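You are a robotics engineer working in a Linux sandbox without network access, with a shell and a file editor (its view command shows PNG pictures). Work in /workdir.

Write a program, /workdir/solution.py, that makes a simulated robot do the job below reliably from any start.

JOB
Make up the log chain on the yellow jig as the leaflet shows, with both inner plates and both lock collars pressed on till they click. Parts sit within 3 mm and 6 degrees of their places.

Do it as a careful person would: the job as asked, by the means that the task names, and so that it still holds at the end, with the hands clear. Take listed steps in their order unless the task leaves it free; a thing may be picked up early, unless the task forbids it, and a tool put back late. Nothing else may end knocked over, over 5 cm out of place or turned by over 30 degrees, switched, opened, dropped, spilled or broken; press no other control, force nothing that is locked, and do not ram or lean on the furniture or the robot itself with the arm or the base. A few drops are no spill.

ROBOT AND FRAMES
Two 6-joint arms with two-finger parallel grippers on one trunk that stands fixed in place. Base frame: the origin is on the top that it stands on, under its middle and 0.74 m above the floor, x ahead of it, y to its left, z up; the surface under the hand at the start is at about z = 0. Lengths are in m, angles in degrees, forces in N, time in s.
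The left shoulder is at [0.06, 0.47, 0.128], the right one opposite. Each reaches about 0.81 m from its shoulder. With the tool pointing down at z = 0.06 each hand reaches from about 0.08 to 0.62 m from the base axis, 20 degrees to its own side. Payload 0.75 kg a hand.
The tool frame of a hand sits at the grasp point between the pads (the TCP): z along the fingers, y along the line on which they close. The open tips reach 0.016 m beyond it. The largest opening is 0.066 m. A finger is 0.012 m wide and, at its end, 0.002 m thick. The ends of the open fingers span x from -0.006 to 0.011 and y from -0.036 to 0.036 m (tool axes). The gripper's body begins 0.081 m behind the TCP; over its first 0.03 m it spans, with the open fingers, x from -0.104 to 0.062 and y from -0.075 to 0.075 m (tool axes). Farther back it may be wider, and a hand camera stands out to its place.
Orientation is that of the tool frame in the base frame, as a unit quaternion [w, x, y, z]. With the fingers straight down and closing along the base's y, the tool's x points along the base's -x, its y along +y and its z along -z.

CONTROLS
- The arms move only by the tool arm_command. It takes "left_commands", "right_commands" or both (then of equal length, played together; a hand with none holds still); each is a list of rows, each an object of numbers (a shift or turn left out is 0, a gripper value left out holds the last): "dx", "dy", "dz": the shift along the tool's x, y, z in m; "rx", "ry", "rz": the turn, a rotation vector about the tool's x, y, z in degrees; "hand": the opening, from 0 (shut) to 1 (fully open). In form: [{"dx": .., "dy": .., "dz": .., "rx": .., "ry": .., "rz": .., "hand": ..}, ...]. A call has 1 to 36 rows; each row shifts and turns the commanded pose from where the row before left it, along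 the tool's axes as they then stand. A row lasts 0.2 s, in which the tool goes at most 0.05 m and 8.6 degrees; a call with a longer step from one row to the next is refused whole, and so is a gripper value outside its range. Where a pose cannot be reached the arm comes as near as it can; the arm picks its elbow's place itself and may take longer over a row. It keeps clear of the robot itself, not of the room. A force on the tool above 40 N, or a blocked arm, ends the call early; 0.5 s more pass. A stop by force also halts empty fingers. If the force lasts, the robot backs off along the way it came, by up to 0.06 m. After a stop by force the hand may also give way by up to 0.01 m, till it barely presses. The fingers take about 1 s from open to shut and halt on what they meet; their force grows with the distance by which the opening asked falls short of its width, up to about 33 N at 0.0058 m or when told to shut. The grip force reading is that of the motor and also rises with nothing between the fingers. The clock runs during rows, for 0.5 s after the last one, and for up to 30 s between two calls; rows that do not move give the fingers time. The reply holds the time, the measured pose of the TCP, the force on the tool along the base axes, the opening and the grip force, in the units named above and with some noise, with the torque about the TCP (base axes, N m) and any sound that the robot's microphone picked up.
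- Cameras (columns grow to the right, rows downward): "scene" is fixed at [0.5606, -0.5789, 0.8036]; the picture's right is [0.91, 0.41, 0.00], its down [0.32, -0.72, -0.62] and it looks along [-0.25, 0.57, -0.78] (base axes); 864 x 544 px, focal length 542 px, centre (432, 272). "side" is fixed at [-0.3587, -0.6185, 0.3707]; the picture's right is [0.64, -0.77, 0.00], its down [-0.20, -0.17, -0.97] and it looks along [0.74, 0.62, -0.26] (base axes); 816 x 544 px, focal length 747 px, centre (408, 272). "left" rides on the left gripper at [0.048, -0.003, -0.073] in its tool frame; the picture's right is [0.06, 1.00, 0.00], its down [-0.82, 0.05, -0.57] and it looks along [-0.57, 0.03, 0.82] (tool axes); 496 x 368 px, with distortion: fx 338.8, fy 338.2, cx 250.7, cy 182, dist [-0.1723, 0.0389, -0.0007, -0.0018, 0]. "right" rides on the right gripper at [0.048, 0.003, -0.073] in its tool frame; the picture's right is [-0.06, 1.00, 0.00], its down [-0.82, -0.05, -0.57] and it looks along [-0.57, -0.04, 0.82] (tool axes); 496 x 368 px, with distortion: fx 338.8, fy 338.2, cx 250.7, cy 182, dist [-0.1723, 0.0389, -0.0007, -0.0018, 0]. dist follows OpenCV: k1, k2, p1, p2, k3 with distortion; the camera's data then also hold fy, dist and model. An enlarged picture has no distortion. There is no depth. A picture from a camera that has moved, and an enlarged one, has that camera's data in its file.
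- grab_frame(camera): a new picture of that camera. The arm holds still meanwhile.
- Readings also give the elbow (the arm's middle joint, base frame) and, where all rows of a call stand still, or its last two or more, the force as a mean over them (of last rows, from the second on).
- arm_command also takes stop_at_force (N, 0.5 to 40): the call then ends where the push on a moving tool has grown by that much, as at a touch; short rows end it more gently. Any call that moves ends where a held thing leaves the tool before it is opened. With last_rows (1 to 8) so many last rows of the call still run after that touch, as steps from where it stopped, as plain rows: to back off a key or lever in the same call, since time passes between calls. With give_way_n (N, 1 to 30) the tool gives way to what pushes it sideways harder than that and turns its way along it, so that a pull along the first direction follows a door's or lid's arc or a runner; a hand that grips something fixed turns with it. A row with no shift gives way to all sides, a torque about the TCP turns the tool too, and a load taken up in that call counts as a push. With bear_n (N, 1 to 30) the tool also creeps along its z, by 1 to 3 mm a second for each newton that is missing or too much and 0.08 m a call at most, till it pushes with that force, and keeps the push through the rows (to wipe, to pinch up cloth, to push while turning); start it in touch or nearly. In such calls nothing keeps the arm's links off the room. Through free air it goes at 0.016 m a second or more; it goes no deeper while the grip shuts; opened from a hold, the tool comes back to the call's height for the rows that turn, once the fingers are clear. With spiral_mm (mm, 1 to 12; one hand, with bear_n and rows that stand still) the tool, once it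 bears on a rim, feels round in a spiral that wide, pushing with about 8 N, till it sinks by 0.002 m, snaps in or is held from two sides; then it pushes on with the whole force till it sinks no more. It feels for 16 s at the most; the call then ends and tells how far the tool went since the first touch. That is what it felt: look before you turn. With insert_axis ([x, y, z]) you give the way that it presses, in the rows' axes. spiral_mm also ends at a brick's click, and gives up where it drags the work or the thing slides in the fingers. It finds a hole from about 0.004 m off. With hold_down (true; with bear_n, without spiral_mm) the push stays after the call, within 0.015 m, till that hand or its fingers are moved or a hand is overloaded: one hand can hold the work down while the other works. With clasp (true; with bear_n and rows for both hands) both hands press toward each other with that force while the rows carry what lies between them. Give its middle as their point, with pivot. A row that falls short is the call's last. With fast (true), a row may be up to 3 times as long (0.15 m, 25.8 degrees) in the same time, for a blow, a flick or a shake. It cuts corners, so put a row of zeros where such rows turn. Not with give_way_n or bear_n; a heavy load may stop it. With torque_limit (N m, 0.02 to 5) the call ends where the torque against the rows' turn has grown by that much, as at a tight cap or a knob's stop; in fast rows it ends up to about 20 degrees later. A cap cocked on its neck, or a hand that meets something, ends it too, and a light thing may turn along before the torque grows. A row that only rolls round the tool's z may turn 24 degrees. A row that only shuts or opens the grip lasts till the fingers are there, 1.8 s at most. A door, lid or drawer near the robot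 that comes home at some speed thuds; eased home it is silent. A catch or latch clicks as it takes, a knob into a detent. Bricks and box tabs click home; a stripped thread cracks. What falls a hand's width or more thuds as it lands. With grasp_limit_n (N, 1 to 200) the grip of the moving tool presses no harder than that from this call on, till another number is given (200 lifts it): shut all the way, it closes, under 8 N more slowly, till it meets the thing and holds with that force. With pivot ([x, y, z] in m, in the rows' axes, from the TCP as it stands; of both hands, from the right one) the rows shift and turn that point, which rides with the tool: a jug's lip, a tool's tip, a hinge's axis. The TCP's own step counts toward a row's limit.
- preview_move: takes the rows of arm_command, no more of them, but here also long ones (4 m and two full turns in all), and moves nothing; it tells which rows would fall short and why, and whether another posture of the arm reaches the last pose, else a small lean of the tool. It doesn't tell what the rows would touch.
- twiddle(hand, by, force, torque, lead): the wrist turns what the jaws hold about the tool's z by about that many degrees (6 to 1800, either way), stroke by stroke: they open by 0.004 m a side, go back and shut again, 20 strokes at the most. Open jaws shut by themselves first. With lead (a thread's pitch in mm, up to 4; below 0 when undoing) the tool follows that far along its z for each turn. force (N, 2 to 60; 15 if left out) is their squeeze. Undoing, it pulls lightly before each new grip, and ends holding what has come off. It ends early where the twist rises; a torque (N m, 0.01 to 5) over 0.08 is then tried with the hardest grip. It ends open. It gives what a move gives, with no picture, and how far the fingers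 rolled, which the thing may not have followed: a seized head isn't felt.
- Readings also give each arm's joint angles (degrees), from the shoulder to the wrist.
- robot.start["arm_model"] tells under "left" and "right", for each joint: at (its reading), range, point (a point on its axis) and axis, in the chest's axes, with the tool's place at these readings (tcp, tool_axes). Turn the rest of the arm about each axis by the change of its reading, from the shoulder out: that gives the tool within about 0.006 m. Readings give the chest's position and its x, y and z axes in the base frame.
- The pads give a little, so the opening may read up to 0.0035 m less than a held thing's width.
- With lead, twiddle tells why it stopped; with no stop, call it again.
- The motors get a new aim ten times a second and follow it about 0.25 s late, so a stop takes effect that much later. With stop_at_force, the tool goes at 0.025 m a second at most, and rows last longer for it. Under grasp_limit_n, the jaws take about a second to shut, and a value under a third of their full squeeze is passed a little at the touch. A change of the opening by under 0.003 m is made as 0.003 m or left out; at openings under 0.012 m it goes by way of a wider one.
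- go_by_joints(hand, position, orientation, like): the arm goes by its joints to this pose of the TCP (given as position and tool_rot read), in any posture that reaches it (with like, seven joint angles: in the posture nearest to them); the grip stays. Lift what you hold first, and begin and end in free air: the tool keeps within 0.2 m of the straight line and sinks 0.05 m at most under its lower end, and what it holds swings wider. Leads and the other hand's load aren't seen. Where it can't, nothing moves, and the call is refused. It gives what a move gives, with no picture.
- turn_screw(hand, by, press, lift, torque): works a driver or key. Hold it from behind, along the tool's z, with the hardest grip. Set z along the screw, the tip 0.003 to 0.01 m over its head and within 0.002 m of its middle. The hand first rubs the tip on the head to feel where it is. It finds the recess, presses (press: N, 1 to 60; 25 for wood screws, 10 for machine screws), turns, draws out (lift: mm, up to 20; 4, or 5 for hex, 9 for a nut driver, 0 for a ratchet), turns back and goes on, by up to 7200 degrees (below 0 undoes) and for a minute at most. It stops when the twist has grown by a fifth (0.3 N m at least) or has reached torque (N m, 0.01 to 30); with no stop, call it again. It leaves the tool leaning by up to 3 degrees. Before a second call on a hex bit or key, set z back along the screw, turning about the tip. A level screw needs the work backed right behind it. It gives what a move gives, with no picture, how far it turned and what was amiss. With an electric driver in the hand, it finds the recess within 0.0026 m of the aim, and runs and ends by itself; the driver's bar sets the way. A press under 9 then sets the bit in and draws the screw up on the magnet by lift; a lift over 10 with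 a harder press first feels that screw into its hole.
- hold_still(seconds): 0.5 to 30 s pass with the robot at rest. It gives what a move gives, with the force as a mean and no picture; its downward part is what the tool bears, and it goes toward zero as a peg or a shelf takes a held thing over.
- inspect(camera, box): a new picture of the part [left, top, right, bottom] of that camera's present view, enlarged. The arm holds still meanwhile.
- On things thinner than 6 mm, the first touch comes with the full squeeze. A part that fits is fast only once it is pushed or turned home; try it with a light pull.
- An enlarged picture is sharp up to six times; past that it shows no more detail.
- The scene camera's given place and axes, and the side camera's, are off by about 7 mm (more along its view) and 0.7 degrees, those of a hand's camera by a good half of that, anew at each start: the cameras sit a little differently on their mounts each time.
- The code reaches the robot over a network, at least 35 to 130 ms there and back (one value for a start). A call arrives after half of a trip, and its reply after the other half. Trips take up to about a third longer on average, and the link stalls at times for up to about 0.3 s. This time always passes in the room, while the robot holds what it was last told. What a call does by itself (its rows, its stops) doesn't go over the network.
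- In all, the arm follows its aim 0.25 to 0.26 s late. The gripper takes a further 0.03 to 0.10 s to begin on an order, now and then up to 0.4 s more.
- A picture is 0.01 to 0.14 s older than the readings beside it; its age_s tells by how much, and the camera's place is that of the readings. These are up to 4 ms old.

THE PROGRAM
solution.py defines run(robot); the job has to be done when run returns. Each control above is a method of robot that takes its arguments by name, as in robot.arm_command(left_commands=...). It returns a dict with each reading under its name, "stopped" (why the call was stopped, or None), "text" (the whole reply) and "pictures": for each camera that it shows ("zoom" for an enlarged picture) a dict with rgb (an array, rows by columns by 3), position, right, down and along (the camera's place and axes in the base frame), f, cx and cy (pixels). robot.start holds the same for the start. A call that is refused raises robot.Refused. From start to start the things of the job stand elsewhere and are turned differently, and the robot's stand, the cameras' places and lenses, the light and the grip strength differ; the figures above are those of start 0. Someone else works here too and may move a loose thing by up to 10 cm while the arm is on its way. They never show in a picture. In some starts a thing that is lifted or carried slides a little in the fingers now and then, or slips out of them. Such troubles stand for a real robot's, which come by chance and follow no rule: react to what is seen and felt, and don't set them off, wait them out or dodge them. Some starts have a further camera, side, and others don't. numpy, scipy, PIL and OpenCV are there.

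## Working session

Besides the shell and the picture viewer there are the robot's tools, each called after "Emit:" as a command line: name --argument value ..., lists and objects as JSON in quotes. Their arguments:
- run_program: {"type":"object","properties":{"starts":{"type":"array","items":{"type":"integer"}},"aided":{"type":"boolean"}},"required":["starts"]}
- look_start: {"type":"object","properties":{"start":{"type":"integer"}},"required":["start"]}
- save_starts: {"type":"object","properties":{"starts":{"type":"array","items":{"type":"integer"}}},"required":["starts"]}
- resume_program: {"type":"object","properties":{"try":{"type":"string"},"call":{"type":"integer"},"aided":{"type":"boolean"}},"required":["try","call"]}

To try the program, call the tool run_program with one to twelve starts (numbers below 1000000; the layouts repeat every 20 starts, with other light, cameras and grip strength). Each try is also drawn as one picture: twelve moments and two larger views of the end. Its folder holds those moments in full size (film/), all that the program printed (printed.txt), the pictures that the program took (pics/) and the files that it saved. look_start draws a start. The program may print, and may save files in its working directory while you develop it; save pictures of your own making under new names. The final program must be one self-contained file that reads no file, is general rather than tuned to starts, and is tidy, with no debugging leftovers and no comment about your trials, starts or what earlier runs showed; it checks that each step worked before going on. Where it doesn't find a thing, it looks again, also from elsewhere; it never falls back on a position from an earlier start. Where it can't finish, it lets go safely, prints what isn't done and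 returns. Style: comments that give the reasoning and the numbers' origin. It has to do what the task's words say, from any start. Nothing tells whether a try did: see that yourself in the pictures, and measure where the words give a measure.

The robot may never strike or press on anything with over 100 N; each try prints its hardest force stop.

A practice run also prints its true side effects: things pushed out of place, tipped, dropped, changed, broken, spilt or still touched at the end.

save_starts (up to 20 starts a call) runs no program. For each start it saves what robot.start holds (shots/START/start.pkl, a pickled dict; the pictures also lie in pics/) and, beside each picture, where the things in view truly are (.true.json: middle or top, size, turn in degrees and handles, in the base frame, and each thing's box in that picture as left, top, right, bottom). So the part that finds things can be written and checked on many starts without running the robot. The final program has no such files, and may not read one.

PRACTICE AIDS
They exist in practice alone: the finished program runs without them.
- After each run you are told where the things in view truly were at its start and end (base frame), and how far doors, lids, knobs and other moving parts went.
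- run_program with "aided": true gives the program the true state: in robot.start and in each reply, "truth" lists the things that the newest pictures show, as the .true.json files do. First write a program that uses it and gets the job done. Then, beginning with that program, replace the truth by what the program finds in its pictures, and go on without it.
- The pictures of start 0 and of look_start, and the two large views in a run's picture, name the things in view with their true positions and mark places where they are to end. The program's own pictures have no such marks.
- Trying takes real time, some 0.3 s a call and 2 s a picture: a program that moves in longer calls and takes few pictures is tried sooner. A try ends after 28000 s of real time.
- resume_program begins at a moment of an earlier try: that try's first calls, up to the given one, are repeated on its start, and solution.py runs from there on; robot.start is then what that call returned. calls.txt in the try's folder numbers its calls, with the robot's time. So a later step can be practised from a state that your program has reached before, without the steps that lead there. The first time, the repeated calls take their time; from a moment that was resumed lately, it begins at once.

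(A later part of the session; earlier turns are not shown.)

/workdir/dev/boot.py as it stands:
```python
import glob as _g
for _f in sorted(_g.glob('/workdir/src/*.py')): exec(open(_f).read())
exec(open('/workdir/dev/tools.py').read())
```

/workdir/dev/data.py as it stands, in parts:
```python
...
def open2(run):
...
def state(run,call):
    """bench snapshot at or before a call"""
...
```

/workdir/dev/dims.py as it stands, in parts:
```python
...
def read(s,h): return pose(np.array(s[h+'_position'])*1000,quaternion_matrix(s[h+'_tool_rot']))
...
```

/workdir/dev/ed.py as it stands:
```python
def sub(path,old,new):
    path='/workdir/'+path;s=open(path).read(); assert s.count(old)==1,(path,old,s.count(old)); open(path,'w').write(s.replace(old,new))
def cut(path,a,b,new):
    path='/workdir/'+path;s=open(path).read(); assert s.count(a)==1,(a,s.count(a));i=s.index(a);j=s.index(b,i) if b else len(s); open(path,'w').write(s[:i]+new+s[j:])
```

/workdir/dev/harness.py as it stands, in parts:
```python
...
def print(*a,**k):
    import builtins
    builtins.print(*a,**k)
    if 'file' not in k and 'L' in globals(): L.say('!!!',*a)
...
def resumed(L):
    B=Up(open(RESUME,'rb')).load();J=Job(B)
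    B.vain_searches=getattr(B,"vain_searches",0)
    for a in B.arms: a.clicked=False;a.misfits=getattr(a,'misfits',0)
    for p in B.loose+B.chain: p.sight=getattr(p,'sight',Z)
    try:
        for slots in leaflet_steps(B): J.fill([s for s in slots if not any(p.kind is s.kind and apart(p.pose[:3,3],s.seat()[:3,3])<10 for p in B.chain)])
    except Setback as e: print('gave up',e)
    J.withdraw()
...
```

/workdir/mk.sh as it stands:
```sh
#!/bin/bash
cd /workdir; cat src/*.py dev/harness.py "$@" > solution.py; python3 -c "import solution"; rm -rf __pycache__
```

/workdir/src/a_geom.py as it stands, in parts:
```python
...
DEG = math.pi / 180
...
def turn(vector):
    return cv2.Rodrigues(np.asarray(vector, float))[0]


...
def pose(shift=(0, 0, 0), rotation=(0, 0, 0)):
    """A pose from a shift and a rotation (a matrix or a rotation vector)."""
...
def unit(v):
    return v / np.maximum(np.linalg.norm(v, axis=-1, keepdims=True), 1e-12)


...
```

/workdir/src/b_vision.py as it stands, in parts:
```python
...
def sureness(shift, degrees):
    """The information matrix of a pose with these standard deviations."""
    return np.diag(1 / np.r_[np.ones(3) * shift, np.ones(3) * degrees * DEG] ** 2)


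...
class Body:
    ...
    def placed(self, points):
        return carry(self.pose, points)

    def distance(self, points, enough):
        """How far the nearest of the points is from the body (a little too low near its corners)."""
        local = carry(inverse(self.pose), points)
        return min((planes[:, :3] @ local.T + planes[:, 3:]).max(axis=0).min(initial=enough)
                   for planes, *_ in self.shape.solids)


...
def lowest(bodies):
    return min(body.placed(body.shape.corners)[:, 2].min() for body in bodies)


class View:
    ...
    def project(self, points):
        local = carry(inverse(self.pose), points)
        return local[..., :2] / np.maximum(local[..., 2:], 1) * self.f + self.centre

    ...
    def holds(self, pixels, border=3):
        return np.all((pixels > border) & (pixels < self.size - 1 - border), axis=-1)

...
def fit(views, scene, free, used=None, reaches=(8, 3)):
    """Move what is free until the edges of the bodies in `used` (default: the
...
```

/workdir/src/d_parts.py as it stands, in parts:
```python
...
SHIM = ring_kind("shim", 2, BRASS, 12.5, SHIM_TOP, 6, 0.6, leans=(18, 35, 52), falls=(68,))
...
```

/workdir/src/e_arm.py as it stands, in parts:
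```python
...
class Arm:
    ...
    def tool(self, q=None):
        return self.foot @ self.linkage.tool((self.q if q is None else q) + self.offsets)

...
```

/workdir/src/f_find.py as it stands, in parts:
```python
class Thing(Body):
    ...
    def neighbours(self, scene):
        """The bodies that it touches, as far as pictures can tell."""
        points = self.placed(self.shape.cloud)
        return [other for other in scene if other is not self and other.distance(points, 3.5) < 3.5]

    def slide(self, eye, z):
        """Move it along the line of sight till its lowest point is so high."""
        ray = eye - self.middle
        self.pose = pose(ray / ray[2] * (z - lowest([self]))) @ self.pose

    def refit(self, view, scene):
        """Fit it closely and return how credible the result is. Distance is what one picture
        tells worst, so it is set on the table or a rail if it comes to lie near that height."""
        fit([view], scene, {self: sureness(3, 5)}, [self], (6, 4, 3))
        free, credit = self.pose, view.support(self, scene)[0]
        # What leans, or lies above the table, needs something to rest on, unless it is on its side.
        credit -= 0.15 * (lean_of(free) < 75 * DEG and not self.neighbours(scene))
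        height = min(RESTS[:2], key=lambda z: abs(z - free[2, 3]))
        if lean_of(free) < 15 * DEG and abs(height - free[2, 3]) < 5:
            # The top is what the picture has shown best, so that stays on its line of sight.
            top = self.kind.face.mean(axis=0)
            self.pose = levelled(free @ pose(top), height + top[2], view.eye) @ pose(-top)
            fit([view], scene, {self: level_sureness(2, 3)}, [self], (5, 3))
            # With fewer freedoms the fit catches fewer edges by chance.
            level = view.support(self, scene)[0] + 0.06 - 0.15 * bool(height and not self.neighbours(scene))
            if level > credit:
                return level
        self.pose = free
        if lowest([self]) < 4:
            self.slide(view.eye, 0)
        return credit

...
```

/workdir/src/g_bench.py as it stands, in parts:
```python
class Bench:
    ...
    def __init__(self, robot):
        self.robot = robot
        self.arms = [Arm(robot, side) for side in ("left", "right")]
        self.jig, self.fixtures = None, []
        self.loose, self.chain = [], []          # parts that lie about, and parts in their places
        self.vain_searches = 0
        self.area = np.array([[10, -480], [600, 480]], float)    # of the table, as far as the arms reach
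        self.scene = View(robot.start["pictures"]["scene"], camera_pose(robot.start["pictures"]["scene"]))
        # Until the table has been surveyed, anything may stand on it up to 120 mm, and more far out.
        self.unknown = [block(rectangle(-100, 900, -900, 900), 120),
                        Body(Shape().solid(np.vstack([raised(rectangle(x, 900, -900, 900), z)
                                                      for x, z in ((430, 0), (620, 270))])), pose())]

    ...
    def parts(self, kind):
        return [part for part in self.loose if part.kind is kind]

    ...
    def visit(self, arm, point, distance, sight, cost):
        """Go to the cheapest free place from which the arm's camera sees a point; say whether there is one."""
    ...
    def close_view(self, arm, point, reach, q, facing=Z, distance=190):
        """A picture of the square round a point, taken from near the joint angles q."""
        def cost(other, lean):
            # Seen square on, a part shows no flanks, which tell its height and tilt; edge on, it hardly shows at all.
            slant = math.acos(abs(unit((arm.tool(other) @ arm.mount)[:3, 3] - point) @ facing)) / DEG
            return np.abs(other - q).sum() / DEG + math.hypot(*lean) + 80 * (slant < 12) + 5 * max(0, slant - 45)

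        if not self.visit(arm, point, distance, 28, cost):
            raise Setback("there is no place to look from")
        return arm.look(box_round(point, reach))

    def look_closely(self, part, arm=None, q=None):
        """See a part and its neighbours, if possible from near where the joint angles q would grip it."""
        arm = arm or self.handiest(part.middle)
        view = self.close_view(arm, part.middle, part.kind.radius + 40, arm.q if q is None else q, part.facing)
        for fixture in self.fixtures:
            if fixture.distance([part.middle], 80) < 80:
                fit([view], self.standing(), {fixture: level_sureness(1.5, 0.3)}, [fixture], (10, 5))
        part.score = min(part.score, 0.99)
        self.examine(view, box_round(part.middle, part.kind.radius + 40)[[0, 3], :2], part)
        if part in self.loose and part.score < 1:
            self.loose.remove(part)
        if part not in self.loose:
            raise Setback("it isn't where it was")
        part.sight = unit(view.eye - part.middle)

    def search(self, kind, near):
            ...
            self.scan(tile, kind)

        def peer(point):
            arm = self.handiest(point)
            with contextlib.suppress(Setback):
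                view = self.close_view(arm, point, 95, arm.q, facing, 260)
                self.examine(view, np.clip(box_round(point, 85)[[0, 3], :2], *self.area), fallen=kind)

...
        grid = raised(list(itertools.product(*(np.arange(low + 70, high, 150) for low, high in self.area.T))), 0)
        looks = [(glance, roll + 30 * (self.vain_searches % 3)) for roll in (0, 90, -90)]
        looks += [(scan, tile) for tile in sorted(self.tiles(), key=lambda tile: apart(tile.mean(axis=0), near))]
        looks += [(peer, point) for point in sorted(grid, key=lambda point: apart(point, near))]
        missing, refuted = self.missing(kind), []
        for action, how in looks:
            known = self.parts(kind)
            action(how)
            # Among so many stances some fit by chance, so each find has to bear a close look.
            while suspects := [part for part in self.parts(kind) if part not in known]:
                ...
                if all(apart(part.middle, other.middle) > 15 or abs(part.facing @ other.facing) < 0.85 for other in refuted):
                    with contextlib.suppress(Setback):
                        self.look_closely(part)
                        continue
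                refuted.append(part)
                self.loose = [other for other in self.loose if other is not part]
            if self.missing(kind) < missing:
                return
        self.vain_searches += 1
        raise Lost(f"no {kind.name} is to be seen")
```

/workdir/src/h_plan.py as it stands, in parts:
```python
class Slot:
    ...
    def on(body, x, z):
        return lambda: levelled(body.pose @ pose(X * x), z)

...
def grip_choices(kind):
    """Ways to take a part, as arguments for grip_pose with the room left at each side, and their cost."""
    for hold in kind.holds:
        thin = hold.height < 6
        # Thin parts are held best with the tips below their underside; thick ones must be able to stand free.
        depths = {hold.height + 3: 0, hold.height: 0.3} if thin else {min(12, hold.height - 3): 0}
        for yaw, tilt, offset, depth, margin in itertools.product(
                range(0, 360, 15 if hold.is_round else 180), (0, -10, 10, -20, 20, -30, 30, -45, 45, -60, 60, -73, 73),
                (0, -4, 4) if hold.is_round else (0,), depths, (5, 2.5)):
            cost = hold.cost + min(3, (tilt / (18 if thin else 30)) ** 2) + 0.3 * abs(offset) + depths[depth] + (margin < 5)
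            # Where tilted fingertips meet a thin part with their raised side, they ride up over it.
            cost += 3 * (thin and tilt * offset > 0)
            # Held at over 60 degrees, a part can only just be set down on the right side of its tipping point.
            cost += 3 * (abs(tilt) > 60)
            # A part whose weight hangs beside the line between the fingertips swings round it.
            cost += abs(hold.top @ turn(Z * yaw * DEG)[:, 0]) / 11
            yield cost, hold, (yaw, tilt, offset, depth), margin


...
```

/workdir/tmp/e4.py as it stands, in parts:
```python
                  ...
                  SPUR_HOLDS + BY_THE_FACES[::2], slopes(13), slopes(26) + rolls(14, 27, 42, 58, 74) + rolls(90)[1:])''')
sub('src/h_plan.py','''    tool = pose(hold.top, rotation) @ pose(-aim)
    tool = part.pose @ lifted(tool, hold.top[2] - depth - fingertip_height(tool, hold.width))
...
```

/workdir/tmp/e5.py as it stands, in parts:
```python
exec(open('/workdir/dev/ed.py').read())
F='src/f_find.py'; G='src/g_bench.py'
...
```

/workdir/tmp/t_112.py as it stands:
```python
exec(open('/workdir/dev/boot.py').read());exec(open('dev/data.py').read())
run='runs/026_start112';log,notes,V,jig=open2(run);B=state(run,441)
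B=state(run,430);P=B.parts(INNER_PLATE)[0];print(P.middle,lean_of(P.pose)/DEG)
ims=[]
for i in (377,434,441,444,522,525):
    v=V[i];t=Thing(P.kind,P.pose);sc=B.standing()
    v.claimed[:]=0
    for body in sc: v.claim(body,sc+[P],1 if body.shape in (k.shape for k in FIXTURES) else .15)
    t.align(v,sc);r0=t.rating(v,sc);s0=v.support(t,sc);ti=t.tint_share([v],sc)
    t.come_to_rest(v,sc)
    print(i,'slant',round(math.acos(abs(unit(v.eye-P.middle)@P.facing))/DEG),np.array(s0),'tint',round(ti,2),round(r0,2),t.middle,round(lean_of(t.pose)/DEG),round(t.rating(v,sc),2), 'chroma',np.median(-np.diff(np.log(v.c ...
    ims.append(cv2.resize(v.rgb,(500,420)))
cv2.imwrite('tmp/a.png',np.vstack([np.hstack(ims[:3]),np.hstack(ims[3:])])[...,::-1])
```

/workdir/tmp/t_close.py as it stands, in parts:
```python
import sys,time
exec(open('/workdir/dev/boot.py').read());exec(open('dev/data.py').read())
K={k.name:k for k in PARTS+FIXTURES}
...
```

View /workdir/tmp/a.png

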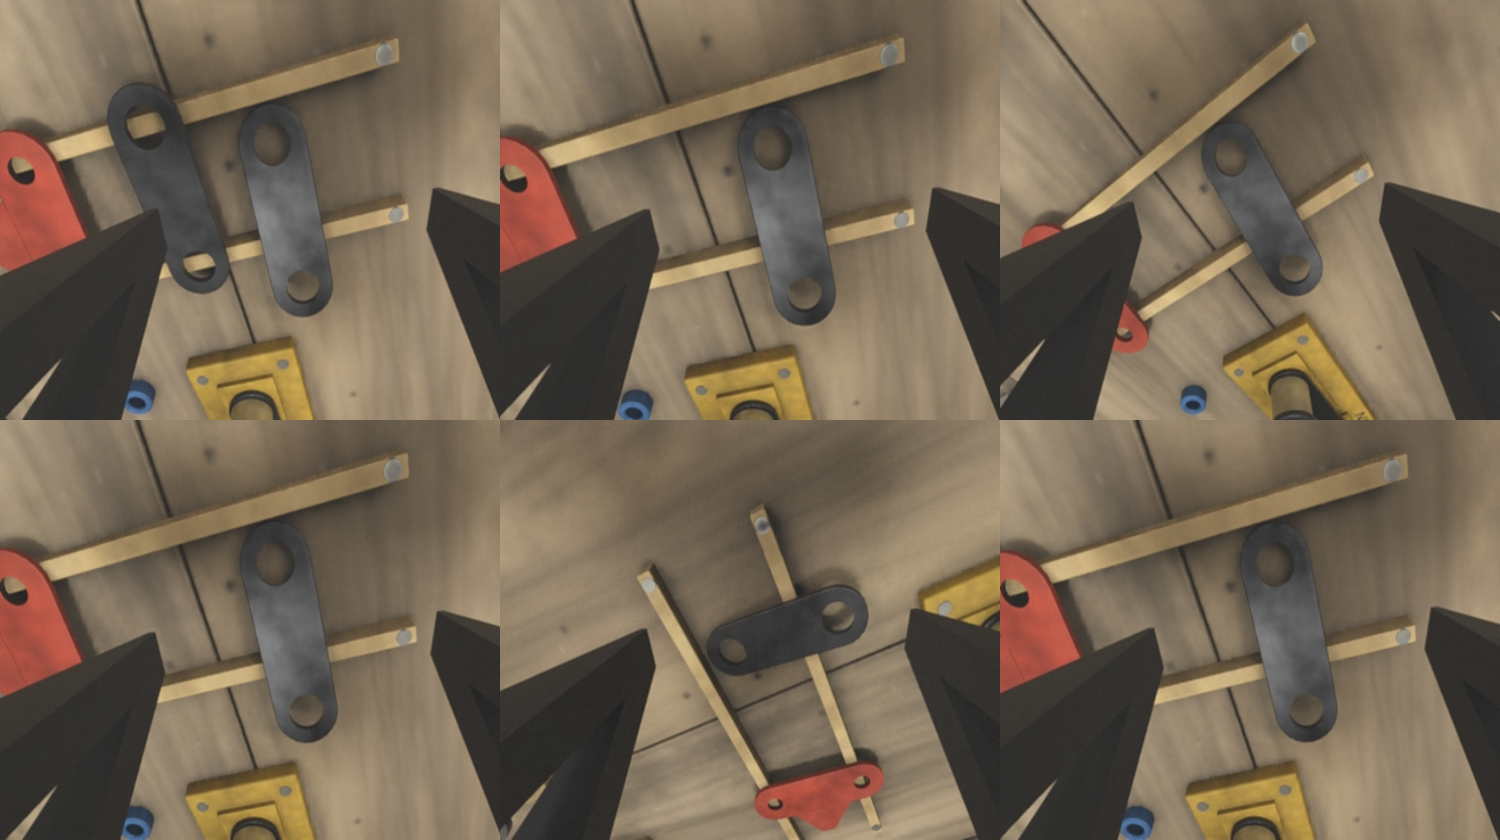

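```bash
cd /workdir && cat tmp/t_close.py; cat > tmp/t_111c.py <<'EOF'
exec(open('/workdir/dev/boot.py').read());exec(open('dev/data.py').read())
run='runs/026_start111';log,notes,V,jig=open2(run)
B=state(run,533);P=B.parts(SHIM)[0];print([i for i in V if 533<i<670])
ims=[]
for i in [i for i in V if 533<i<670 and V[i].side!='scene']:
    v=V[i];c=P.middle
    h=[n for n in notes if n[1]=='held' and n[0]==i]
    if h: c=(v.blinds[0].pose@h[0][3])[:3,3]
    if not v.holds(v.project(c)): continue
    p=v.project(c);r=int(25*v.f/np.linalg.norm(v.eye-c))
    im=cv2.getRectSubPix(v.rgb,(2*r,2*r),tuple(map(float,p)));im=cv2.resize(im,(250,250));cv2.putText(im,'%d s%d'%(i,math.acos(abs(unit(v.eye-c)@P.facing))/DEG),(5,20),0,.7,(255,255,0),2);ims.append(im)
while len(ims)%6: ims.append(ims[0]*0)
cv2.imwrite('tmp/a.png',np.vstack([np.hstack(ims[i:i+6]) for i in range(0,len(ims),6)])[...,::-1])
EOF
OPENBLAS_NUM_THREADS=1 python3 tmp/t_111c.py
```

```text
import sys,time
exec(open('/workdir/dev/boot.py').read());exec(open('dev/data.py').read())
K={k.name:k for k in PARTS+FIXTURES}
def bench_of(c):
    B=Bench.__new__(Bench);B.arms=[];B.jig=Body(JIG,c['jig']);B.fixtures=[Thing(K[k],p) for k,p in c['fix']];B.chain=[Thing(K[k],p) for k,p in c['chain']];B.loose=[]
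    for k,p,s,e in c['loose']: t=Thing(K[k],p);t.score,t.evidence=s,e;B.loose.append(t)
    v=View(dict(c['pic'],rgb=cv2.imdecode(c['pic']['rgb'],1)),c['pose'],c['table']);v.blinds=[Body(finger_shape(round(c['gap'],1)),c['tool'])]
    B.close_view=lambda *a:v
    return B,v
def one(c):
    B,v=bench_of(c);part=B.loose[c['target']];m0=part.middle.copy();l0=lean_of(part.pose)/DEG;t=time.process_time();before=list(B.loose)
    try: B.look_closely(part,1,1);ok=True
    except Setback: ok=False
    t=time.process_time()-t;s=''
    near=[p for p in B.loose if p is part or p not in before]
    tr=min([(apart(T[1],m0),T) for T in c['truth'] if T[0]==part.kind.name],key=lambda x:x[0],default=None)
    flag=not ok
    for p in near:
        T=min([T for T in c['truth'] if T[0]==p.kind.name],key=lambda T:apart(T[1],p.middle),default=None)
        mid=middle(p.kind,p.pose);l=lean_of(p.pose)/DEG
        if T is None: s+=f' [{p.kind.name} FALSE? {p.middle.round()} {p.score%1:.2f}]';flag=True;continue
        tl=min(T[2],180-T[2]);d=mid-T[1]
        flag|=abs(d[2])>2.5 or abs(l-tl)>5 or np.hypot(*d[:2])>6
        s+=f' [{"" if p is part else "NEW "+p.kind.name} {p.score%1:.2f} d{d.round(1)} lean {l:.0f}/{tl:.0f}]'
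    return flag,f"{c['run']}:{c['call']} {part.kind.name} was {m0.round()} l{l0:.0f} "+('' if ok else f'REJECT true {tr and (round(tr[0]),tr[1][1].round(),tr[1][2])}')+s+f' {t:.1f}s',t
if __name__=='__main__':
    C=pickle.load(open(sys.argv[1],'rb'))
    if len(sys.argv)>2: C=[c for c in C if any(f"{c['run']}:{c['call']}".startswith(a) for a in sys.argv[2:])]
    import multiprocessing as mp
    with mp.Pool(2) as P: R=P.map(one,C,4)
    for f,s,t in R:
        if f or len(sys.argv)>2: print(s)
    print(len(R),'cpu mean %.1f'%np.mean([r[2] for r in R]));open('tmp/close_all.txt','w').write('\n'.join(r[1] for r in R))
[537, 542, 546, 555, 560, 564, 568, 574, 579, 583, 587, 593, 598, 602, 606, 612, 617, 621, 626, 631, 635, 644, 648, 653, 659, 665]
```

View /workdir/tmp/a.png

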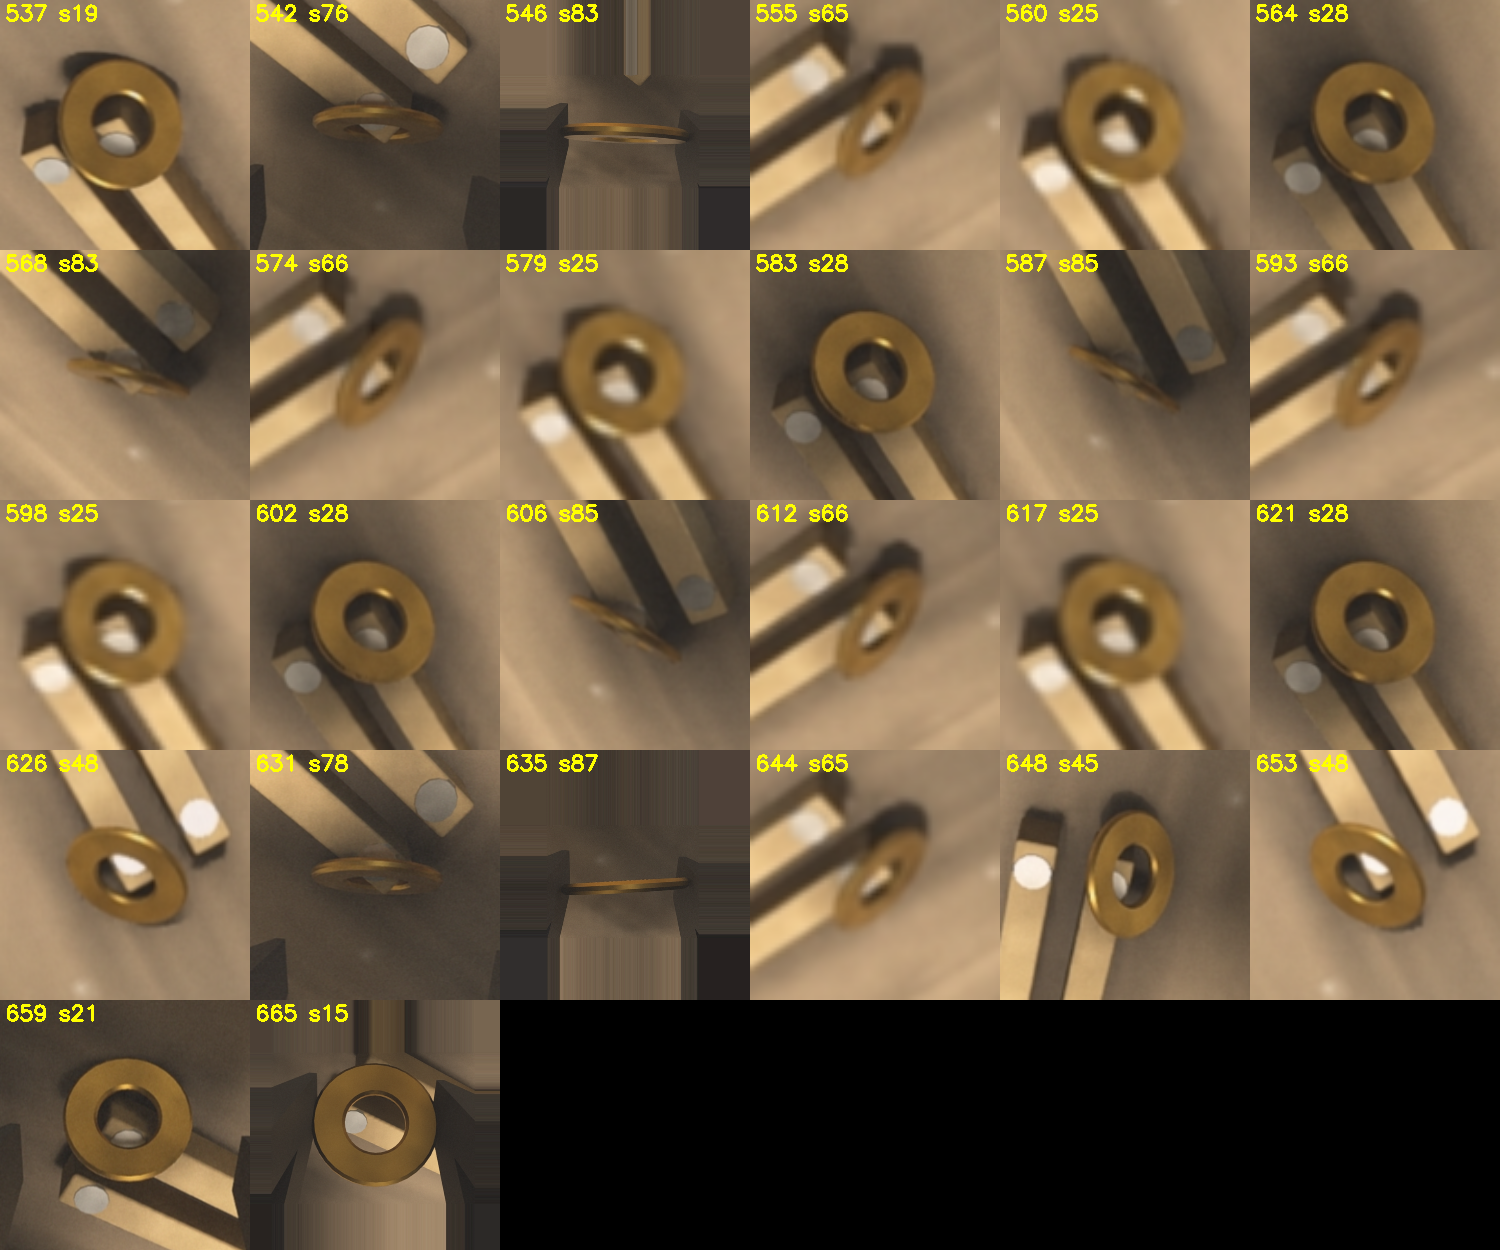

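```bash
cd /workdir && ls -la tmp/*.pkl dev/; grep -l "target" tmp/*.py dev/*.py
```

```text
-rw-r--r-- 1 agent agent  67141074 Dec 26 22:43 tmp/close1.pkl
-rw-r--r-- 1 agent agent 107074027 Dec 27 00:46 tmp/close2.pkl
-rw-r--r-- 1 agent agent 398268120 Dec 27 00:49 tmp/hand1.pkl
-rw-r--r-- 1 agent agent  83548294 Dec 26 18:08 tmp/items.pkl
-rw-r--r-- 1 agent agent     99234 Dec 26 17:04 tmp/jig0.pkl
-rw-r--r-- 1 agent agent    169958 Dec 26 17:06 tmp/jig1.pkl
-rw-r--r-- 1 agent agent    170643 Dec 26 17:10 tmp/jig2.pkl
-rw-r--r-- 1 agent agent  41125586 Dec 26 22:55 tmp/last1.pkl
-rw-r--r-- 1 agent agent   7467055 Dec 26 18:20 tmp/rows0.pkl
-rw-r--r-- 1 agent agent   6235518 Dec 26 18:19 tmp/rows1.pkl
-rw-r--r-- 1 agent agent      4667 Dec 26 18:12 tmp/scene_true.pkl
-rw-r--r-- 1 agent agent  48635901 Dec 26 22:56 tmp/ver1.pkl

dev/:
total 88
drwxr-xr-x  2 agent agent 4096 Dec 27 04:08 .
drwxr-xr-x 10 agent agent 4096 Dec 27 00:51 ..
-rw-r--r--  1 agent agent  131 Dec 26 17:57 boot.py
-rw-r--r--  1 agent agent  780 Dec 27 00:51 chaos.py
-rw-r--r--  1 agent agent 3011 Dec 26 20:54 data.py
-rw-r--r--  1 agent agent 6702 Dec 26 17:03 dims.py
-rw-r--r--  1 agent agent  349 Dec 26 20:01 ed.py
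-rw-r--r--  1 agent agent 1977 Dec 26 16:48 exp2.py
-rw-r--r--  1 agent agent  940 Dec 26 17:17 exp3.py
-rw-r--r--  1 agent agent 2671 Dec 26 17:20 exp4.py
-rw-r--r--  1 agent agent 1686 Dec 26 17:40 exp5.py
-rw-r--r--  1 agent agent 5187 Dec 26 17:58 exp6.py
-rw-r--r--  1 agent agent 1076 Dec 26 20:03 exp7.py
-rw-r--r--  1 agent agent 4373 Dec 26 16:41 exp_head.py
-rw-r--r--  1 agent agent 7011 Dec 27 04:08 harness.py
-rw-r--r--  1 agent agent 1594 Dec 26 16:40 kin0.py
-rw-r--r--  1 agent agent 1326 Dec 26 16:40 plot.py
-rw-r--r--  1 agent agent 1592 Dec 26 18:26 tools.py
tmp/d_close.py
tmp/d_close2.py
tmp/d_close3.py
tmp/mk_close.py
tmp/mk_last.py
tmp/t_c2.py
tmp/t_close.py
```

```bash
cd /workdir && export OPENBLAS_NUM_THREADS=1 && sed -i 's/B.close_view=lambda \*a:v/B.close_view=lambda *a,**k:v/' tmp/t_close.py && (time python3 tmp/t_close.py tmp/close2.pkl > tmp/c2_before.txt; cp tmp/close_all.txt tmp/c2_all_before.txt; python3 tmp/t_close.py tmp/close1.pkl > tmp/c1_before.txt; cp tmp/close_all.txt tmp/c1_all_before.txt) 2>&1 | tail -3; wc -l tmp/c?_before.txt; tail -1 tmp/c1_before.txt tmp/c2_before.txt; grep -n neighbours src/*.py
```

```text
real	4m29.831s
user	8m51.359s
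sys	0m1.349s
  39 tmp/c1_before.txt
  17 tmp/c2_before.txt
  56 total
src/f_find.py:43:    def neighbours(self, scene):
src/f_find.py:59:        credit -= 0.15 * (lean_of(free) < 75 * DEG and not self.neighbours(scene))
src/f_find.py:67:            level = view.support(self, scene)[0] + 0.06 - 0.15 * bool(height and not self.neighbours(scene))
src/f_find.py:89:            if lowest([self]) < 1 or self.neighbours(scene):
src/g_bench.py:215:        """See a part and its neighbours, if possible from near where the joint angles q would grip it."""tail: option used in invalid context -- 1
```

```bash
cd /workdir && export OPENBLAS_NUM_THREADS=1 && python3 - <<'EOF'
exec(open('/workdir/dev/ed.py').read())
F='src/f_find.py'
cut(F,'    def neighbours(self','    def refit(self','''    def is_propped(self, scene):
        """Whether it touches something without passing through it, as far as pictures can tell."""
        points = self.placed(self.shape.cloud)
        return -2.5 < min(other.distance(points, 3.5) for other in scene if other is not self) < 3.5

    def ground(self, view, scene):
        """Move it along the line of sight till it touches the table, and fit it on that point."""
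        ray, up = view.eye - self.middle, self.pose[2, :3]
        self.pose = pose(-ray / ray[2] * lowest([self])) @ self.pose
        rise = np.r_[up, np.cross(min(self.shape.corners, key=up.dot), up)]
        fit([view], scene, {self: sureness(3, 5) + np.outer(rise, rise) / 0.1 ** 2}, [self], (5, 3))

''')
sub(F,'not self.neighbours(scene))\n        height','not self.is_propped(scene))\n        height')
sub(F,'not self.neighbours(scene))\n            if level','not self.is_propped(scene))\n            if level')
sub(F,'or self.neighbours(scene):','or self.is_propped(scene):')
sub(F,'self.slide(view.eye, 0)','self.ground(view, scene)')
sub('src/h_plan.py','''            # Held at over 60''','''            # The hand's camera would see it edge on.
            cost += 3 * (thin and tilt < -50)
            # Held at over 60''')
EOF
grep -n "slide(" src/*.py; python3 tmp/t_112.py; (time python3 tmp/t_close.py tmp/close2.pkl > tmp/c2_after.txt; cp tmp/close_all.txt tmp/c2_all_after.txt; python3 tmp/t_close.py tmp/close1.pkl > tmp/c1_after.txt; cp tmp/close_all.txt tmp/c1_all_after.txt) 2>&1 | tail -3; wc -l tmp/c?_after.txt
```

```text
[ 309.51 -146.7    11.8 ] 11.831152633801986
377 slant 16 [0.72 0.98] tint 1.0 0.72 [ 309.67 -146.74   12.59] 13 0.72 chroma [-0.13 -0.26] [103. 104. 104.]
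434 slant 17 [0.71 0.98] tint 1.0 0.71 [ 309.69 -147.08   12.22] 12 0.7 chroma [-0.12 -0.27] [ 99.  99. 100.]
441 slant 17 [0.71 1.  ] tint 1.0 0.71 [ 309.68 -146.93   12.5 ] 13 0.7 chroma [-0.13 -0.26] [85. 85. 86.]
444 slant 16 [0.7  0.98] tint 1.0 0.7 [ 309.53 -146.88   12.4 ] 12 0.71 chroma [-0.13 -0.26] [98. 98. 99.]
522 slant 31 [0.81 0.99] tint 1.0 0.81 [ 310.09 -146.75   12.38] 12 0.8 chroma [-0.12 -0.26] [55. 54. 55.]
525 slant 16 [0.68 1.  ] tint 1.0 0.68 [ 309.64 -146.91   12.41] 13 0.71 chroma [-0.13 -0.26] [93. 94. 94.]
real	4m17.191s
user	8m27.662s
sys	0m1.393s
  38 tmp/c1_after.txt
  17 tmp/c2_after.txt
  55 total
```

```bash
cd /workdir && for n in 1 2; do diff <(sed 's/ [0-9.]*s$//' tmp/c${n}_before.txt) <(sed 's/ [0-9.]*s$//' tmp/c${n}_after.txt) | grep '^[<>]' | sort -k2,2 -s | cut -c1-200; done; echo; cat tmp/c2_after.txt | cut -c1-170
```

```text
< 017_start1:422 inner plate was [ 446. -403.    2.] l0  [ 0.47 d[  83.2 -403.1  -24.9] lean 11/0]
> 017_start1:422 inner plate was [ 446. -403.    2.] l0 REJECT true (418, array([353.,   4.,  49.]), 0) [NEW inner plate 0.58 d[  83.1 -467.2  -39.1] lean 9/0]
< 017_start6:360 inner plate was [ 214. -240.   12.] l13  [ 0.71 d[-2.1  0.1  2.5] lean 11/13]
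< 018_start10:377 shim was [384. -61.  11.] l19  [ 0.62 d[ 3.3 -0.  -6.2] lean 24/21]
> 018_start10:377 shim was [384. -61.  11.] l19  [ 0.63 d[ 3.   0.  -5.7] lean 27/21]
< 018_start19:505 inner plate was [ 379. -445.   50.] l0 REJECT true (226, array([ 243., -265.,   16.]), 90) [NEW inner plate 0.45 d[ 216.3 -260.7   10.1] lean 31/90]
> 018_start19:505 inner plate was [ 379. -445.   50.] l0 REJECT true (226, array([ 243., -265.,   16.]), 90) [NEW inner plate 0.44 d[ 215.8 -260.8   10.7] lean 32/90]
< 293 cpu mean 1.1
> 293 cpu mean 1.2
< 020_start30:343 shim was [383. -80.  12.] l20  [ 0.63 d[ 3.5 -1.5 -6.2] lean 24/21]
> 020_start30:343 shim was [383. -80.  12.] l20  [ 0.65 d[ 3.1 -1.3 -5.6] lean 28/21]
< 020_start30:354 shim was [383. -80.  12.] l21  [ 0.63 d[ 3.4 -1.5 -6.5] lean 23/21]
> 020_start30:354 shim was [383. -80.  12.] l21  [ 0.66 d[ 3.  -1.4 -5.8] lean 26/21]
< 020_start30:366 shim was [382. -80.  12.] l20  [ 0.63 d[ 3.2 -1.4 -6.2] lean 25/21]
> 020_start30:366 shim was [382. -80.  12.] l20  [ 0.65 d[ 2.9 -1.2 -5.6] lean 27/21]
< 020_start30:377 shim was [382. -80.  13.] l21  [ 0.61 d[ 3.5 -1.1 -6.5] lean 23/21]
> 020_start30:377 shim was [382. -80.  13.] l21  [ 0.65 d[ 3.  -1.  -5.7] lean 27/21]
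< 020_start30:388 shim was [382. -80.  13.] l21  [ 0.63 d[ 3.3 -1.2 -6.3] lean 24/21]
> 020_start30:388 shim was [382. -80.  13.] l21  [ 0.65 d[ 2.9 -1.1 -5.7] lean 27/21]
< 456 cpu mean 1.2
> 456 cpu mean 1.1

019_start20:359 inner plate was [ 336. -276.   -2.] l1 REJECT true (20, array([ 355., -268.,   14.]), 0) [NEW inner plate 0.69 d[-0.3 -0.2  0. ] lean 0/0] [NEW spur plate
020_start30:343 shim was [383. -80.  12.] l20  [ 0.65 d[ 3.1 -1.3 -5.6] lean 28/21] 1.6s
020_start30:354 shim was [383. -80.  12.] l21  [ 0.66 d[ 3.  -1.4 -5.8] lean 26/21] 1.6s
020_start30:366 shim was [382. -80.  12.] l20  [ 0.65 d[ 2.9 -1.2 -5.6] lean 27/21] 1.6s
020_start30:377 shim was [382. -80.  13.] l21  [ 0.65 d[ 3.  -1.  -5.7] lean 27/21] 1.6s
020_start30:388 shim was [382. -80.  13.] l21  [ 0.65 d[ 2.9 -1.1 -5.7] lean 27/21] 1.8s
020_start30:399 shim was [383. -80.  13.] l21  [ 0.64 d[ 1.3 -0.8 -2.6] lean 21/21] 1.7s
020_start35:283 inner plate was [537.  78.  35.] l22 REJECT true (342, array([ 343., -204.,   14.]), 0) 2.5s
020_start37:289 inner plate was [ 361. -248.   14.] l0 REJECT true (0, array([ 361., -248.,   14.]), 0) 5.0s
020_start37:293 inner plate was [ 535. -174.   22.] l27 REJECT true (189, array([ 361., -248.,   14.]), 0) 3.7s
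020_start37:299 inner plate was [ 360. -248.   14.] l0 REJECT true (0, array([ 361., -248.,   14.]), 0) 4.9s
020_start37:307 inner plate was [ 361. -248.   14.] l0 REJECT true (0, array([ 361., -248.,   14.]), 0) 4.5s
020_start37:311 inner plate was [ 534. -175.   23.] l27 REJECT true (188, array([ 361., -248.,   14.]), 0) 3.8s
020_start37:390 shim was [322.  92.  13.] l0 REJECT true (2, array([320.,  93.,  13.]), 0) 3.6s
020_start41:197 pin link was [241. 118.  28.] l0 REJECT true (33, array([273., 116.,  36.]), 16) [NEW pin link 0.74 d[ 0.6  0.3 -0.1] lean 16/16] 2.4s
020_start41:243 bush link was [ 90. 107.  18.] l0 REJECT true (56, array([ 98., 163.,  17.]), 0) [NEW bush link 0.66 d[-0.2  0.9  0.5] lean 0/0] 3.3s
456 cpu mean 1.1
```

```bash
cd /workdir && python3 - <<'EOF'
exec(open('/workdir/dev/ed.py').read())
G='src/g_bench.py'
sub(G,'''        self.vain_searches = 0
''','''        self.searches, self.vain_eyes = 0, []    # how many there were; from where a close look has missed its part
''')
sub(G,'''        # What leans hides its face from some sides, so each search after a vain one looks from another.
        near, facing = near * (1, 1, 0), turn(Z * self.vain_searches * 100 * DEG) @ turn(Y * 70 * DEG) @ Z
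''','''        # What leans hides its face from some sides, so each search looks from other ones.
        bearing, self.searches = 100 * self.searches, self.searches + 1
        near, facing = near * (1, 1, 0), turn(Z * bearing * DEG) @ turn(Y * 70 * DEG) @ Z
''')
sub(G,'[(glance, roll + 30 * (self.vain_searches % 3)) for roll in (0, 90, -90)]','[(glance, math.remainder(bearing + roll, 360)) for roll in (0, 120, -120)]')
sub(G,'''        self.vain_searches += 1
''','')
cut(G,'''            # Seen square on''','''        if not self.visit(arm, point, distance, 28''','''            eye = (arm.tool(other) @ arm.mount)[:3, 3]
            # Seen square on, a part shows no flanks, which tell its height and tilt; edge on, it hardly shows at all.
            slant = math.acos(abs(unit(eye - point) @ facing)) / DEG
            return (np.abs(other - q).sum() / DEG + math.hypot(*lean) + 80 * (slant < 12) + 5 * max(0, slant - 45)
                    + 100 * sum(math.dist(eye, vain) < 60 for vain in self.vain_eyes))

''')
sub(G,'''        if part not in self.loose:
            raise''','''        if part not in self.loose:
            self.vain_eyes.append(view.eye)
            raise''')
EOF
sed -i 's/B.vain_searches=getattr(B,"vain_searches",0)/B.searches=getattr(B,"searches",0);B.vain_eyes=getattr(B,"vain_eyes",[])/' dev/harness.py; sed -i 's/B.loose=\[\]$/B.loose=[];B.vain_eyes=[]/' tmp/t_close.py; ./mk.sh
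for s in 105 113 115 117 118 119 121; do echo == $s; grep -B7 -A3 "!!!" runs/026_start$s/trace.txt | grep -v "The chain\|real" | head -48 | cut -c1-170; done | head -230
```

```text
== 105
50 42s calibrated left 18 1.18
107 96s calibrated right 18 1.13
157 121s === advance pin link 1
157 121s grip 0.05 left [243. 289.  31.] lean 1 partlean 1 gap 20.90 tips 47.47 q [-45.  -1. 126.  -3.  54.  39.] cpu 0.07
161 181s  close [('pin li', -0.21, 234.3, 269.5, 28.5, 0)]
161 181s !!! pin link: it isn't where it was
161 181s === advance pin link 1
161 181s grip 0.05 left [234. 270.  29.] lean 0 partlean 0 gap 20.90 tips 45.00 q [-50.   1. 125.  -2.  53.  31.] cpu 0.05
165 186s  close [('pin li', 0.79, 234.1, 269.9, 28.5, 0)]
--
167 192s  settle 0.70
168 192s  last look [-0.04  0.39  0.06]
169 195s  lower short -0.39 miss 0.62 F [0.6 0.8 1.5]
170 196s  gap 0 -> 10.10 33.2
173 198s  in hand 0.73 [ 3.89 33.1  59.86] [  0.36  -0.06 -57.29] gap 10.10
173 198s placing (np.float64(0.04), array([345.,  69.,  12.]))
174 198s   ## stopped in row 7 (left hand): the held thing left the tool; the commanded pose is now the measured one []
175 201s !!! pin link: stopped in row 7 (left hand): the held thing left the tool; the commanded pose is now the measured one
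176 203s  gap 17.90 -> 18.00 0.1
176 203s === advance pin link 1
186 212s  close [('pin li', 0.81, 211.5, 237.0, 28.5, 0)]
--
497 695s  in hand 0.73 [ 0.    0.06 14.62] [ 11.45  -1.4  -56.12] gap 23.50
497 695s  chain 0.47 [0.   0.47 0.63] drift [-0.17  0.46  0.72] [ 0.29 -0.35  0.13]
497 695s  sight off [-0.26  1.39 21.79]
498 695s   ## stopped in row 10 (left hand): the held thing left the tool; the commanded pose is now the measured one []
500 700s  gap 32.00 -> 32.00 0.0
507 704s  chain 0.58 [0.   0.72 0.68] drift [-0.09  0.08 -0.01] [ 0.1  -0.27  0.03]
507 704s  verify 0.30 [0. 0. 0.] [0. 0. 0.]
507 704s !!! shim: it isn't in its place
507 704s === advance shim 2
514 713s  close [('shim', 0.73, 293.9, 84.3, 1.3, 0)]
514 713s found [(array([492.,  20.,   1.]), 0, 0.86), (array([294.,  84.,   1.]), 0, 1.73)]
--
519 724s  settle 0.71
520 724s  last look [0.24 0.03 0.17]
523 728s  lower short 1.25 miss 0.84 F [0.  0.5 9.4]
524 729s  gap 0 -> 23.80 32.9
526 731s  in hand 0.75 [ 3.57  0.03 16.07] [  0.33   0.05 -57.29] gap 23.80
526 731s placing (np.float64(0.0), array([346.,  35.,  51.]))
527 731s   ## stopped in row 18 (left hand): the held thing left the tool; the commanded pose is now the measured one []
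528 737s !!! shim: stopped in row 18 (left hand): the held thing left the tool; the commanded pose is now the measured one
529 738s  gap 32.00 -> 32.00 0.0
529 738s === advance shim 2
538 746s  close [('shim', 0.69, 277.0, 52.2, 1.3, 0)]
--
731 1021s press with left lean 0
733 1025s  settle 2.25
== 113
219 324s  gap 0 -> 26.50 29.7
221 326s  in hand 0.69 [ 4.03 -0.11 29.88] [  0.19   0.2  -57.3 ] gap 26.50
221 326s placing (np.float64(0.0), array([358., -65.,  20.]))
222 326s   ## stopped in row 8 (right hand): the held thing left the tool; the commanded pose is now the measured one []
224 331s  gap 35 -> 35.00 0.1
228 333s  chain 0.63 [0.45 0.   0.57] drift [-0.52 -0.59  0.22] [ 0.1  -0.38 -0.07]
228 333s  verify 0.30 [0. 0. 0.] [0. 0. 0.]
228 333s !!! roller: it isn't in its place
228 333s === advance roller 4
237 347s  close [('shim', 0.71, 275.9, -67.8, 1.3, 0), ('roller', 0.68, 276.9, -33.5, 13.5, 0)]
237 347s found [(array([211., -58.,  13.]), 0, 1.66), (array([163.,  92.,  13.]), 0, 1.7), (array([277., -33.,  13.]), 0, 1.68), (array([ 132., -193.,   12.]), 0, 0.68)]
--
618 1014s press with left lean 0
620 1019s  settle 1.56
621 1019s  chain 0.49 [0.67 0.   0.78] drift [-0.33  0.52  0.7 ] [ 0.18 -0.12 -0.02]
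623 1026s  settle 0.76
625 1028s  lower short -0.29 miss 0.90 F [-0.8  1.5  3.2]
629 1031s   ## None ['heard: snap']
629 1032s  pressed True at [-0.69 -0.04 -1.29] F [ 3.6 -5.  21.6]
== 115
183 228s  chain 0.47 [] drift [-0.19  0.25  0.66] [ 0.09 -0.1  -0.08]
183 228s  sight off [-0.13  0.34  7.76  0.36  0.32  7.7 ]
184 230s  lower short 3.82 miss 0.77 F [ 0.9 -2.1  9.5]
185 234s  wiggle 3 at [-2.21 -1.24  1.9 ] F [-2.5  3.   3.6]
186 235s  gap 17.90 -> 18.20 0.1
189 238s  chain 0.62 [] drift [-0.35  0.28  0.34] [-0.   -0.14  0.01]
189 238s  verify 0.74 [1.11 2.53 2.07] [ 6.2   0.19 -1.56]
189 238s !!! pin link: it hasn't gone home
189 238s === advance pin link 1
189 238s grip 0.17 left [361.  18.  42.] lean 6 partlean 6 gap 20.90 tips 58.40 q [-57.  43.  63.   7.  71. -56.] cpu 0.05
191 240s  close [('pin li', 0.69, 361.0, 18.5, 42.7, 7), ('roller', 0.59, 292.5, 67.9, 13.5, 0)]
--
686 1052s press with right lean 10
688 1059s  settle 5.87
689 1059s  chain 0.35 [0.74 0.   0.72] drift [ 0.17 -0.33  0.2 ] [ 0.02  0.49 -0.07]
691 1065s  settle 0.65
692 1067s  lower short -0.00 miss 0.78 F [1.1 1.8 5.8]
696 1069s   ## None ['heard: snap']
696 1070s  pressed True at [-0.16 -0.29 -1.59] F [ 2.8  5.9 22.8]
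== 117
183 202s  chain 0.56 [] drift [-0.88  0.21 -0.11] [ 0.   -0.07 -0.08]
183 202s  verify 0.75 [-0.04  0.13  0.  ] [-0.    0.    0.28]
183 202s === advance bush link 2
183 202s grip 0.11 left [250. -35.  18.] lean 0 partlean 0 gap 26.40 tips 23.00 q [-69.  45.  66.   0.  68.  93.] cpu 0.06
186 208s  close [('bush l', 0.67, 249.8, -34.2, 17.5, 0)]
186 208s grip 0.11 left [250. -34.  18.] lean 0 partlean 0 gap 26.40 tips 23.00 q [-69.  45.  66.   0.  68.  93.] cpu 0.05
189 214s  settle 0.58
190 214s !!! bush link: it isn't between the fingers
191 217s === advance bush link 2
201 237s  close [('bush l', 0.6, 211.2, 43.1, 17.5, 0), ('bush l', -0.34, 129.2, 117.2, 18.6, 1)]
201 237s found [(array([211.,  43.,  18.]), 0, 1.6), (array([129., 117.,  19.]), 1, 0.66)]
--
738 1058s press with left lean 0
741 1068s  settle 5.98
743 1068s  chain 0.44 [0.75 0.   0.68] drift [-0.28  0.31  0.25] [ 0.36 -0.01  0.03]
744 1072s  settle 0.78
746 1074s  lower short 0.29 miss 1.09 F [ 1.  -0.2  3.8]
751 1077s   ## None ['heard: snap']
751 1078s  pressed True at [-0.49 -0.33 -1.24] F [ 3.5 -2.6 27.8]
== 118
494 654s  chain 0.59 [0.   0.68 0.75] drift [-0.27  0.44 -0.13] [ 0.1  -0.08 -0.01]
494 654s  verify 0.68 [-0.37 -0.17  0.  ] [ 0.  -0.  -0.1]
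494 654s === advance shim 1
494 654s grip 0.80 right [279. -56.   1.] lean 0 partlean 0 gap 35.00 tips -0.00 q [59. 42. 76.  1. 64. 32.] cpu 0.11
497 661s  close [('shim', 0.76, 279.3, -55.4, 1.3, 0)]
497 661s grip 0.80 right [279. -55.   1.] lean 0 partlean 0 gap 35.00 tips 0.00 q [59. 42. 75.  1. 64. 34.] cpu 0.08
500 668s  settle 0.63
501 668s !!! shim: it isn't between the fingers
502 672s === advance shim 1
509 678s  close [('shim', 0.7, 225.1, -136.3, 1.3, 0)]
509 678s found [(array([ 225., -136.,    1.]), 0, 1.7)]
--
699 993s press with right lean 10
701 997s  settle 1.97
702 997s  chain 0.46 [0.72 0.   0.81] drift [ 0.   -0.16 -0.04] [-0.1   0.23  0.03]
703 1000s  settle 0.75
707 1004s  lower short 0.44 miss 0.49 F [ 1.1  1.3 10.7]
710 1006s   ## None ['heard: snap']
710 1007s  pressed True at [-0.   -0.99 -0.96] F [ 3.2  5.4 21.4]
== 119
187 199s  chain 0.77 [] drift [ 0.93 -0.2   0.11] [0.05 0.16 0.01]
187 199s  verify 0.85 [ 0.1  -0.29  0.67] [0.42 0.11 0.11]
187 199s === advance bush link 2
187 199s grip 1.35 left [437. 123.  17.] lean 10 partlean 0 gap 26.40 tips 23.00 q [-39.  54.  51.  -7.  85. -44.] cpu 0.27
189 206s  close [('bush l', 0.63, 436.1, 124.0, 17.5, 0), ('roller', np.float64(0.62), 353.7, 185.3, 13.5, 0)]
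189 206s grip 1.35 left [436. 124.  18.] lean 10 partlean 0 gap 26.40 tips 23.00 q [-39.  53.  51.  -7.  85. -44.] cpu 0.12
192 213s  settle 0.81
193 213s !!! bush link: it isn't between the fingers
194 216s === advance bush link 2
199 223s  close [('lock c', 0.65, 463.0, 252.2, 6.0, 0), ('roller', 0.51, 354.0, 184.7, 13.5, 0), ('bush l', 0.67, 421.4, 175.1, 17.5, 0)]
199 223s found [(array([234., 218.,  17.]), 0, 0.71), (array([421., 175.,  18.]), 0, 1.67)]
--
431 511s === advance inner plate 2
431 511s grip 0.04 right [ 273. -242.   13.] lean 0 partlean 0 gap 41.60 tips 8.28 q [ 50.  13. 119.  -2.  49. -44.] cpu 0.02
436 514s  close [('inner ', 0.65, 275.9, -244.0, 10.1, 31)]
436 514s grip 2.53 right [ 276. -244.   10.] lean 31 partlean 31 gap 41.60 tips 0.00 q [ 69.   9. 133. -54.  39.  16.] cpu 0.03
440 524s  settle 0.78
443 524s  last look [-0.    0.43 -0.18]
444 526s  lower short 4.99 miss 1.63 F [-9.9 -3.9 21.3]
444 526s !!! inner plate: the fingers landed on something, 3 mm too high
445 529s === advance inner plate 2
445 529s grip 0.06 right [ 390. -242.   15.] lean 0 partlean 0 gap 41.60 tips 10.39 q [ 35.  26. 100.  -2.  55. -59.] cpu 0.02
450 531s  close [('inner ', 0.67, 388.1, -242.2, 14.0, 0), ('spur p', np.float64(0.63), 472.5, -237.1, 14.2, 1)]
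--
777 941s press with left lean 10
779 946s  settle 1.64
780 946s  chain 0.49 [0.74 0.   0.8 ] drift [ 0.08  0.47 -0.08] [ 0.13 -0.02  0.03]
783 955s  settle 0.97
785 957s  lower short 0.28 miss 0.57 F [ 3.6 -3.4  8.1]
788 959s   ## None ['heard: snap']
788 959s  pressed True at [-0.71  0.32 -1.06] F [ 0.   1.4 17.5]
== 121
317 425s  close [('roller', 0.62, 165.9, 42.7, 13.5, 0)]
317 425s grip 1.21 left [166.  43.  13.] lean 10 partlean 0 gap 38 tips 14.00 q [-74.  42.  73.  -2.  74. -27.] cpu 0.06
320 433s  settle 0.68
321 433s  last look [-0.15 -0.07 -0.89]
322 436s  lower short -1.01 miss 1.01 F [ 0.8 -1.1  1.3]
323 437s  gap 0 -> 0.00 25.9
324 438s  gap 38 -> 38.10 0.1
324 438s !!! roller: the fingers closed to 0 mm
325 441s === advance roller 1
325 441s grip 1.24 left [166.  43.  13.] lean 10 partlean 0 gap 38 tips 13.08 q [-72.  40.  77.  -7.  69. -53.] cpu 0.11
327 443s  close []
327 443s !!! roller: it isn't where it was
328 445s === advance roller 1
335 452s  close [('roller', 0.58, 113.9, 116.7, 13.5, 0)]
335 452s found [(array([114., 117.,  13.]), 0, 1.58)]
--
655 914s press with left lean 0
657 919s  settle 4.80
660 919s  chain 0.39 [0.64 0.   0.68] drift [ 0.03 -0.31  0.32] [0.12 0.07 0.06]
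661 922s  settle 0.20
664 926s  lower short 0.43 miss 0.42 F [ 2.5 -2.6 10. ]
668 928s   ## None ['heard: snap']
668 929s  pressed True at [-0.31 -0.19 -0.68] F [ 1.  -0.4 24.4]
```

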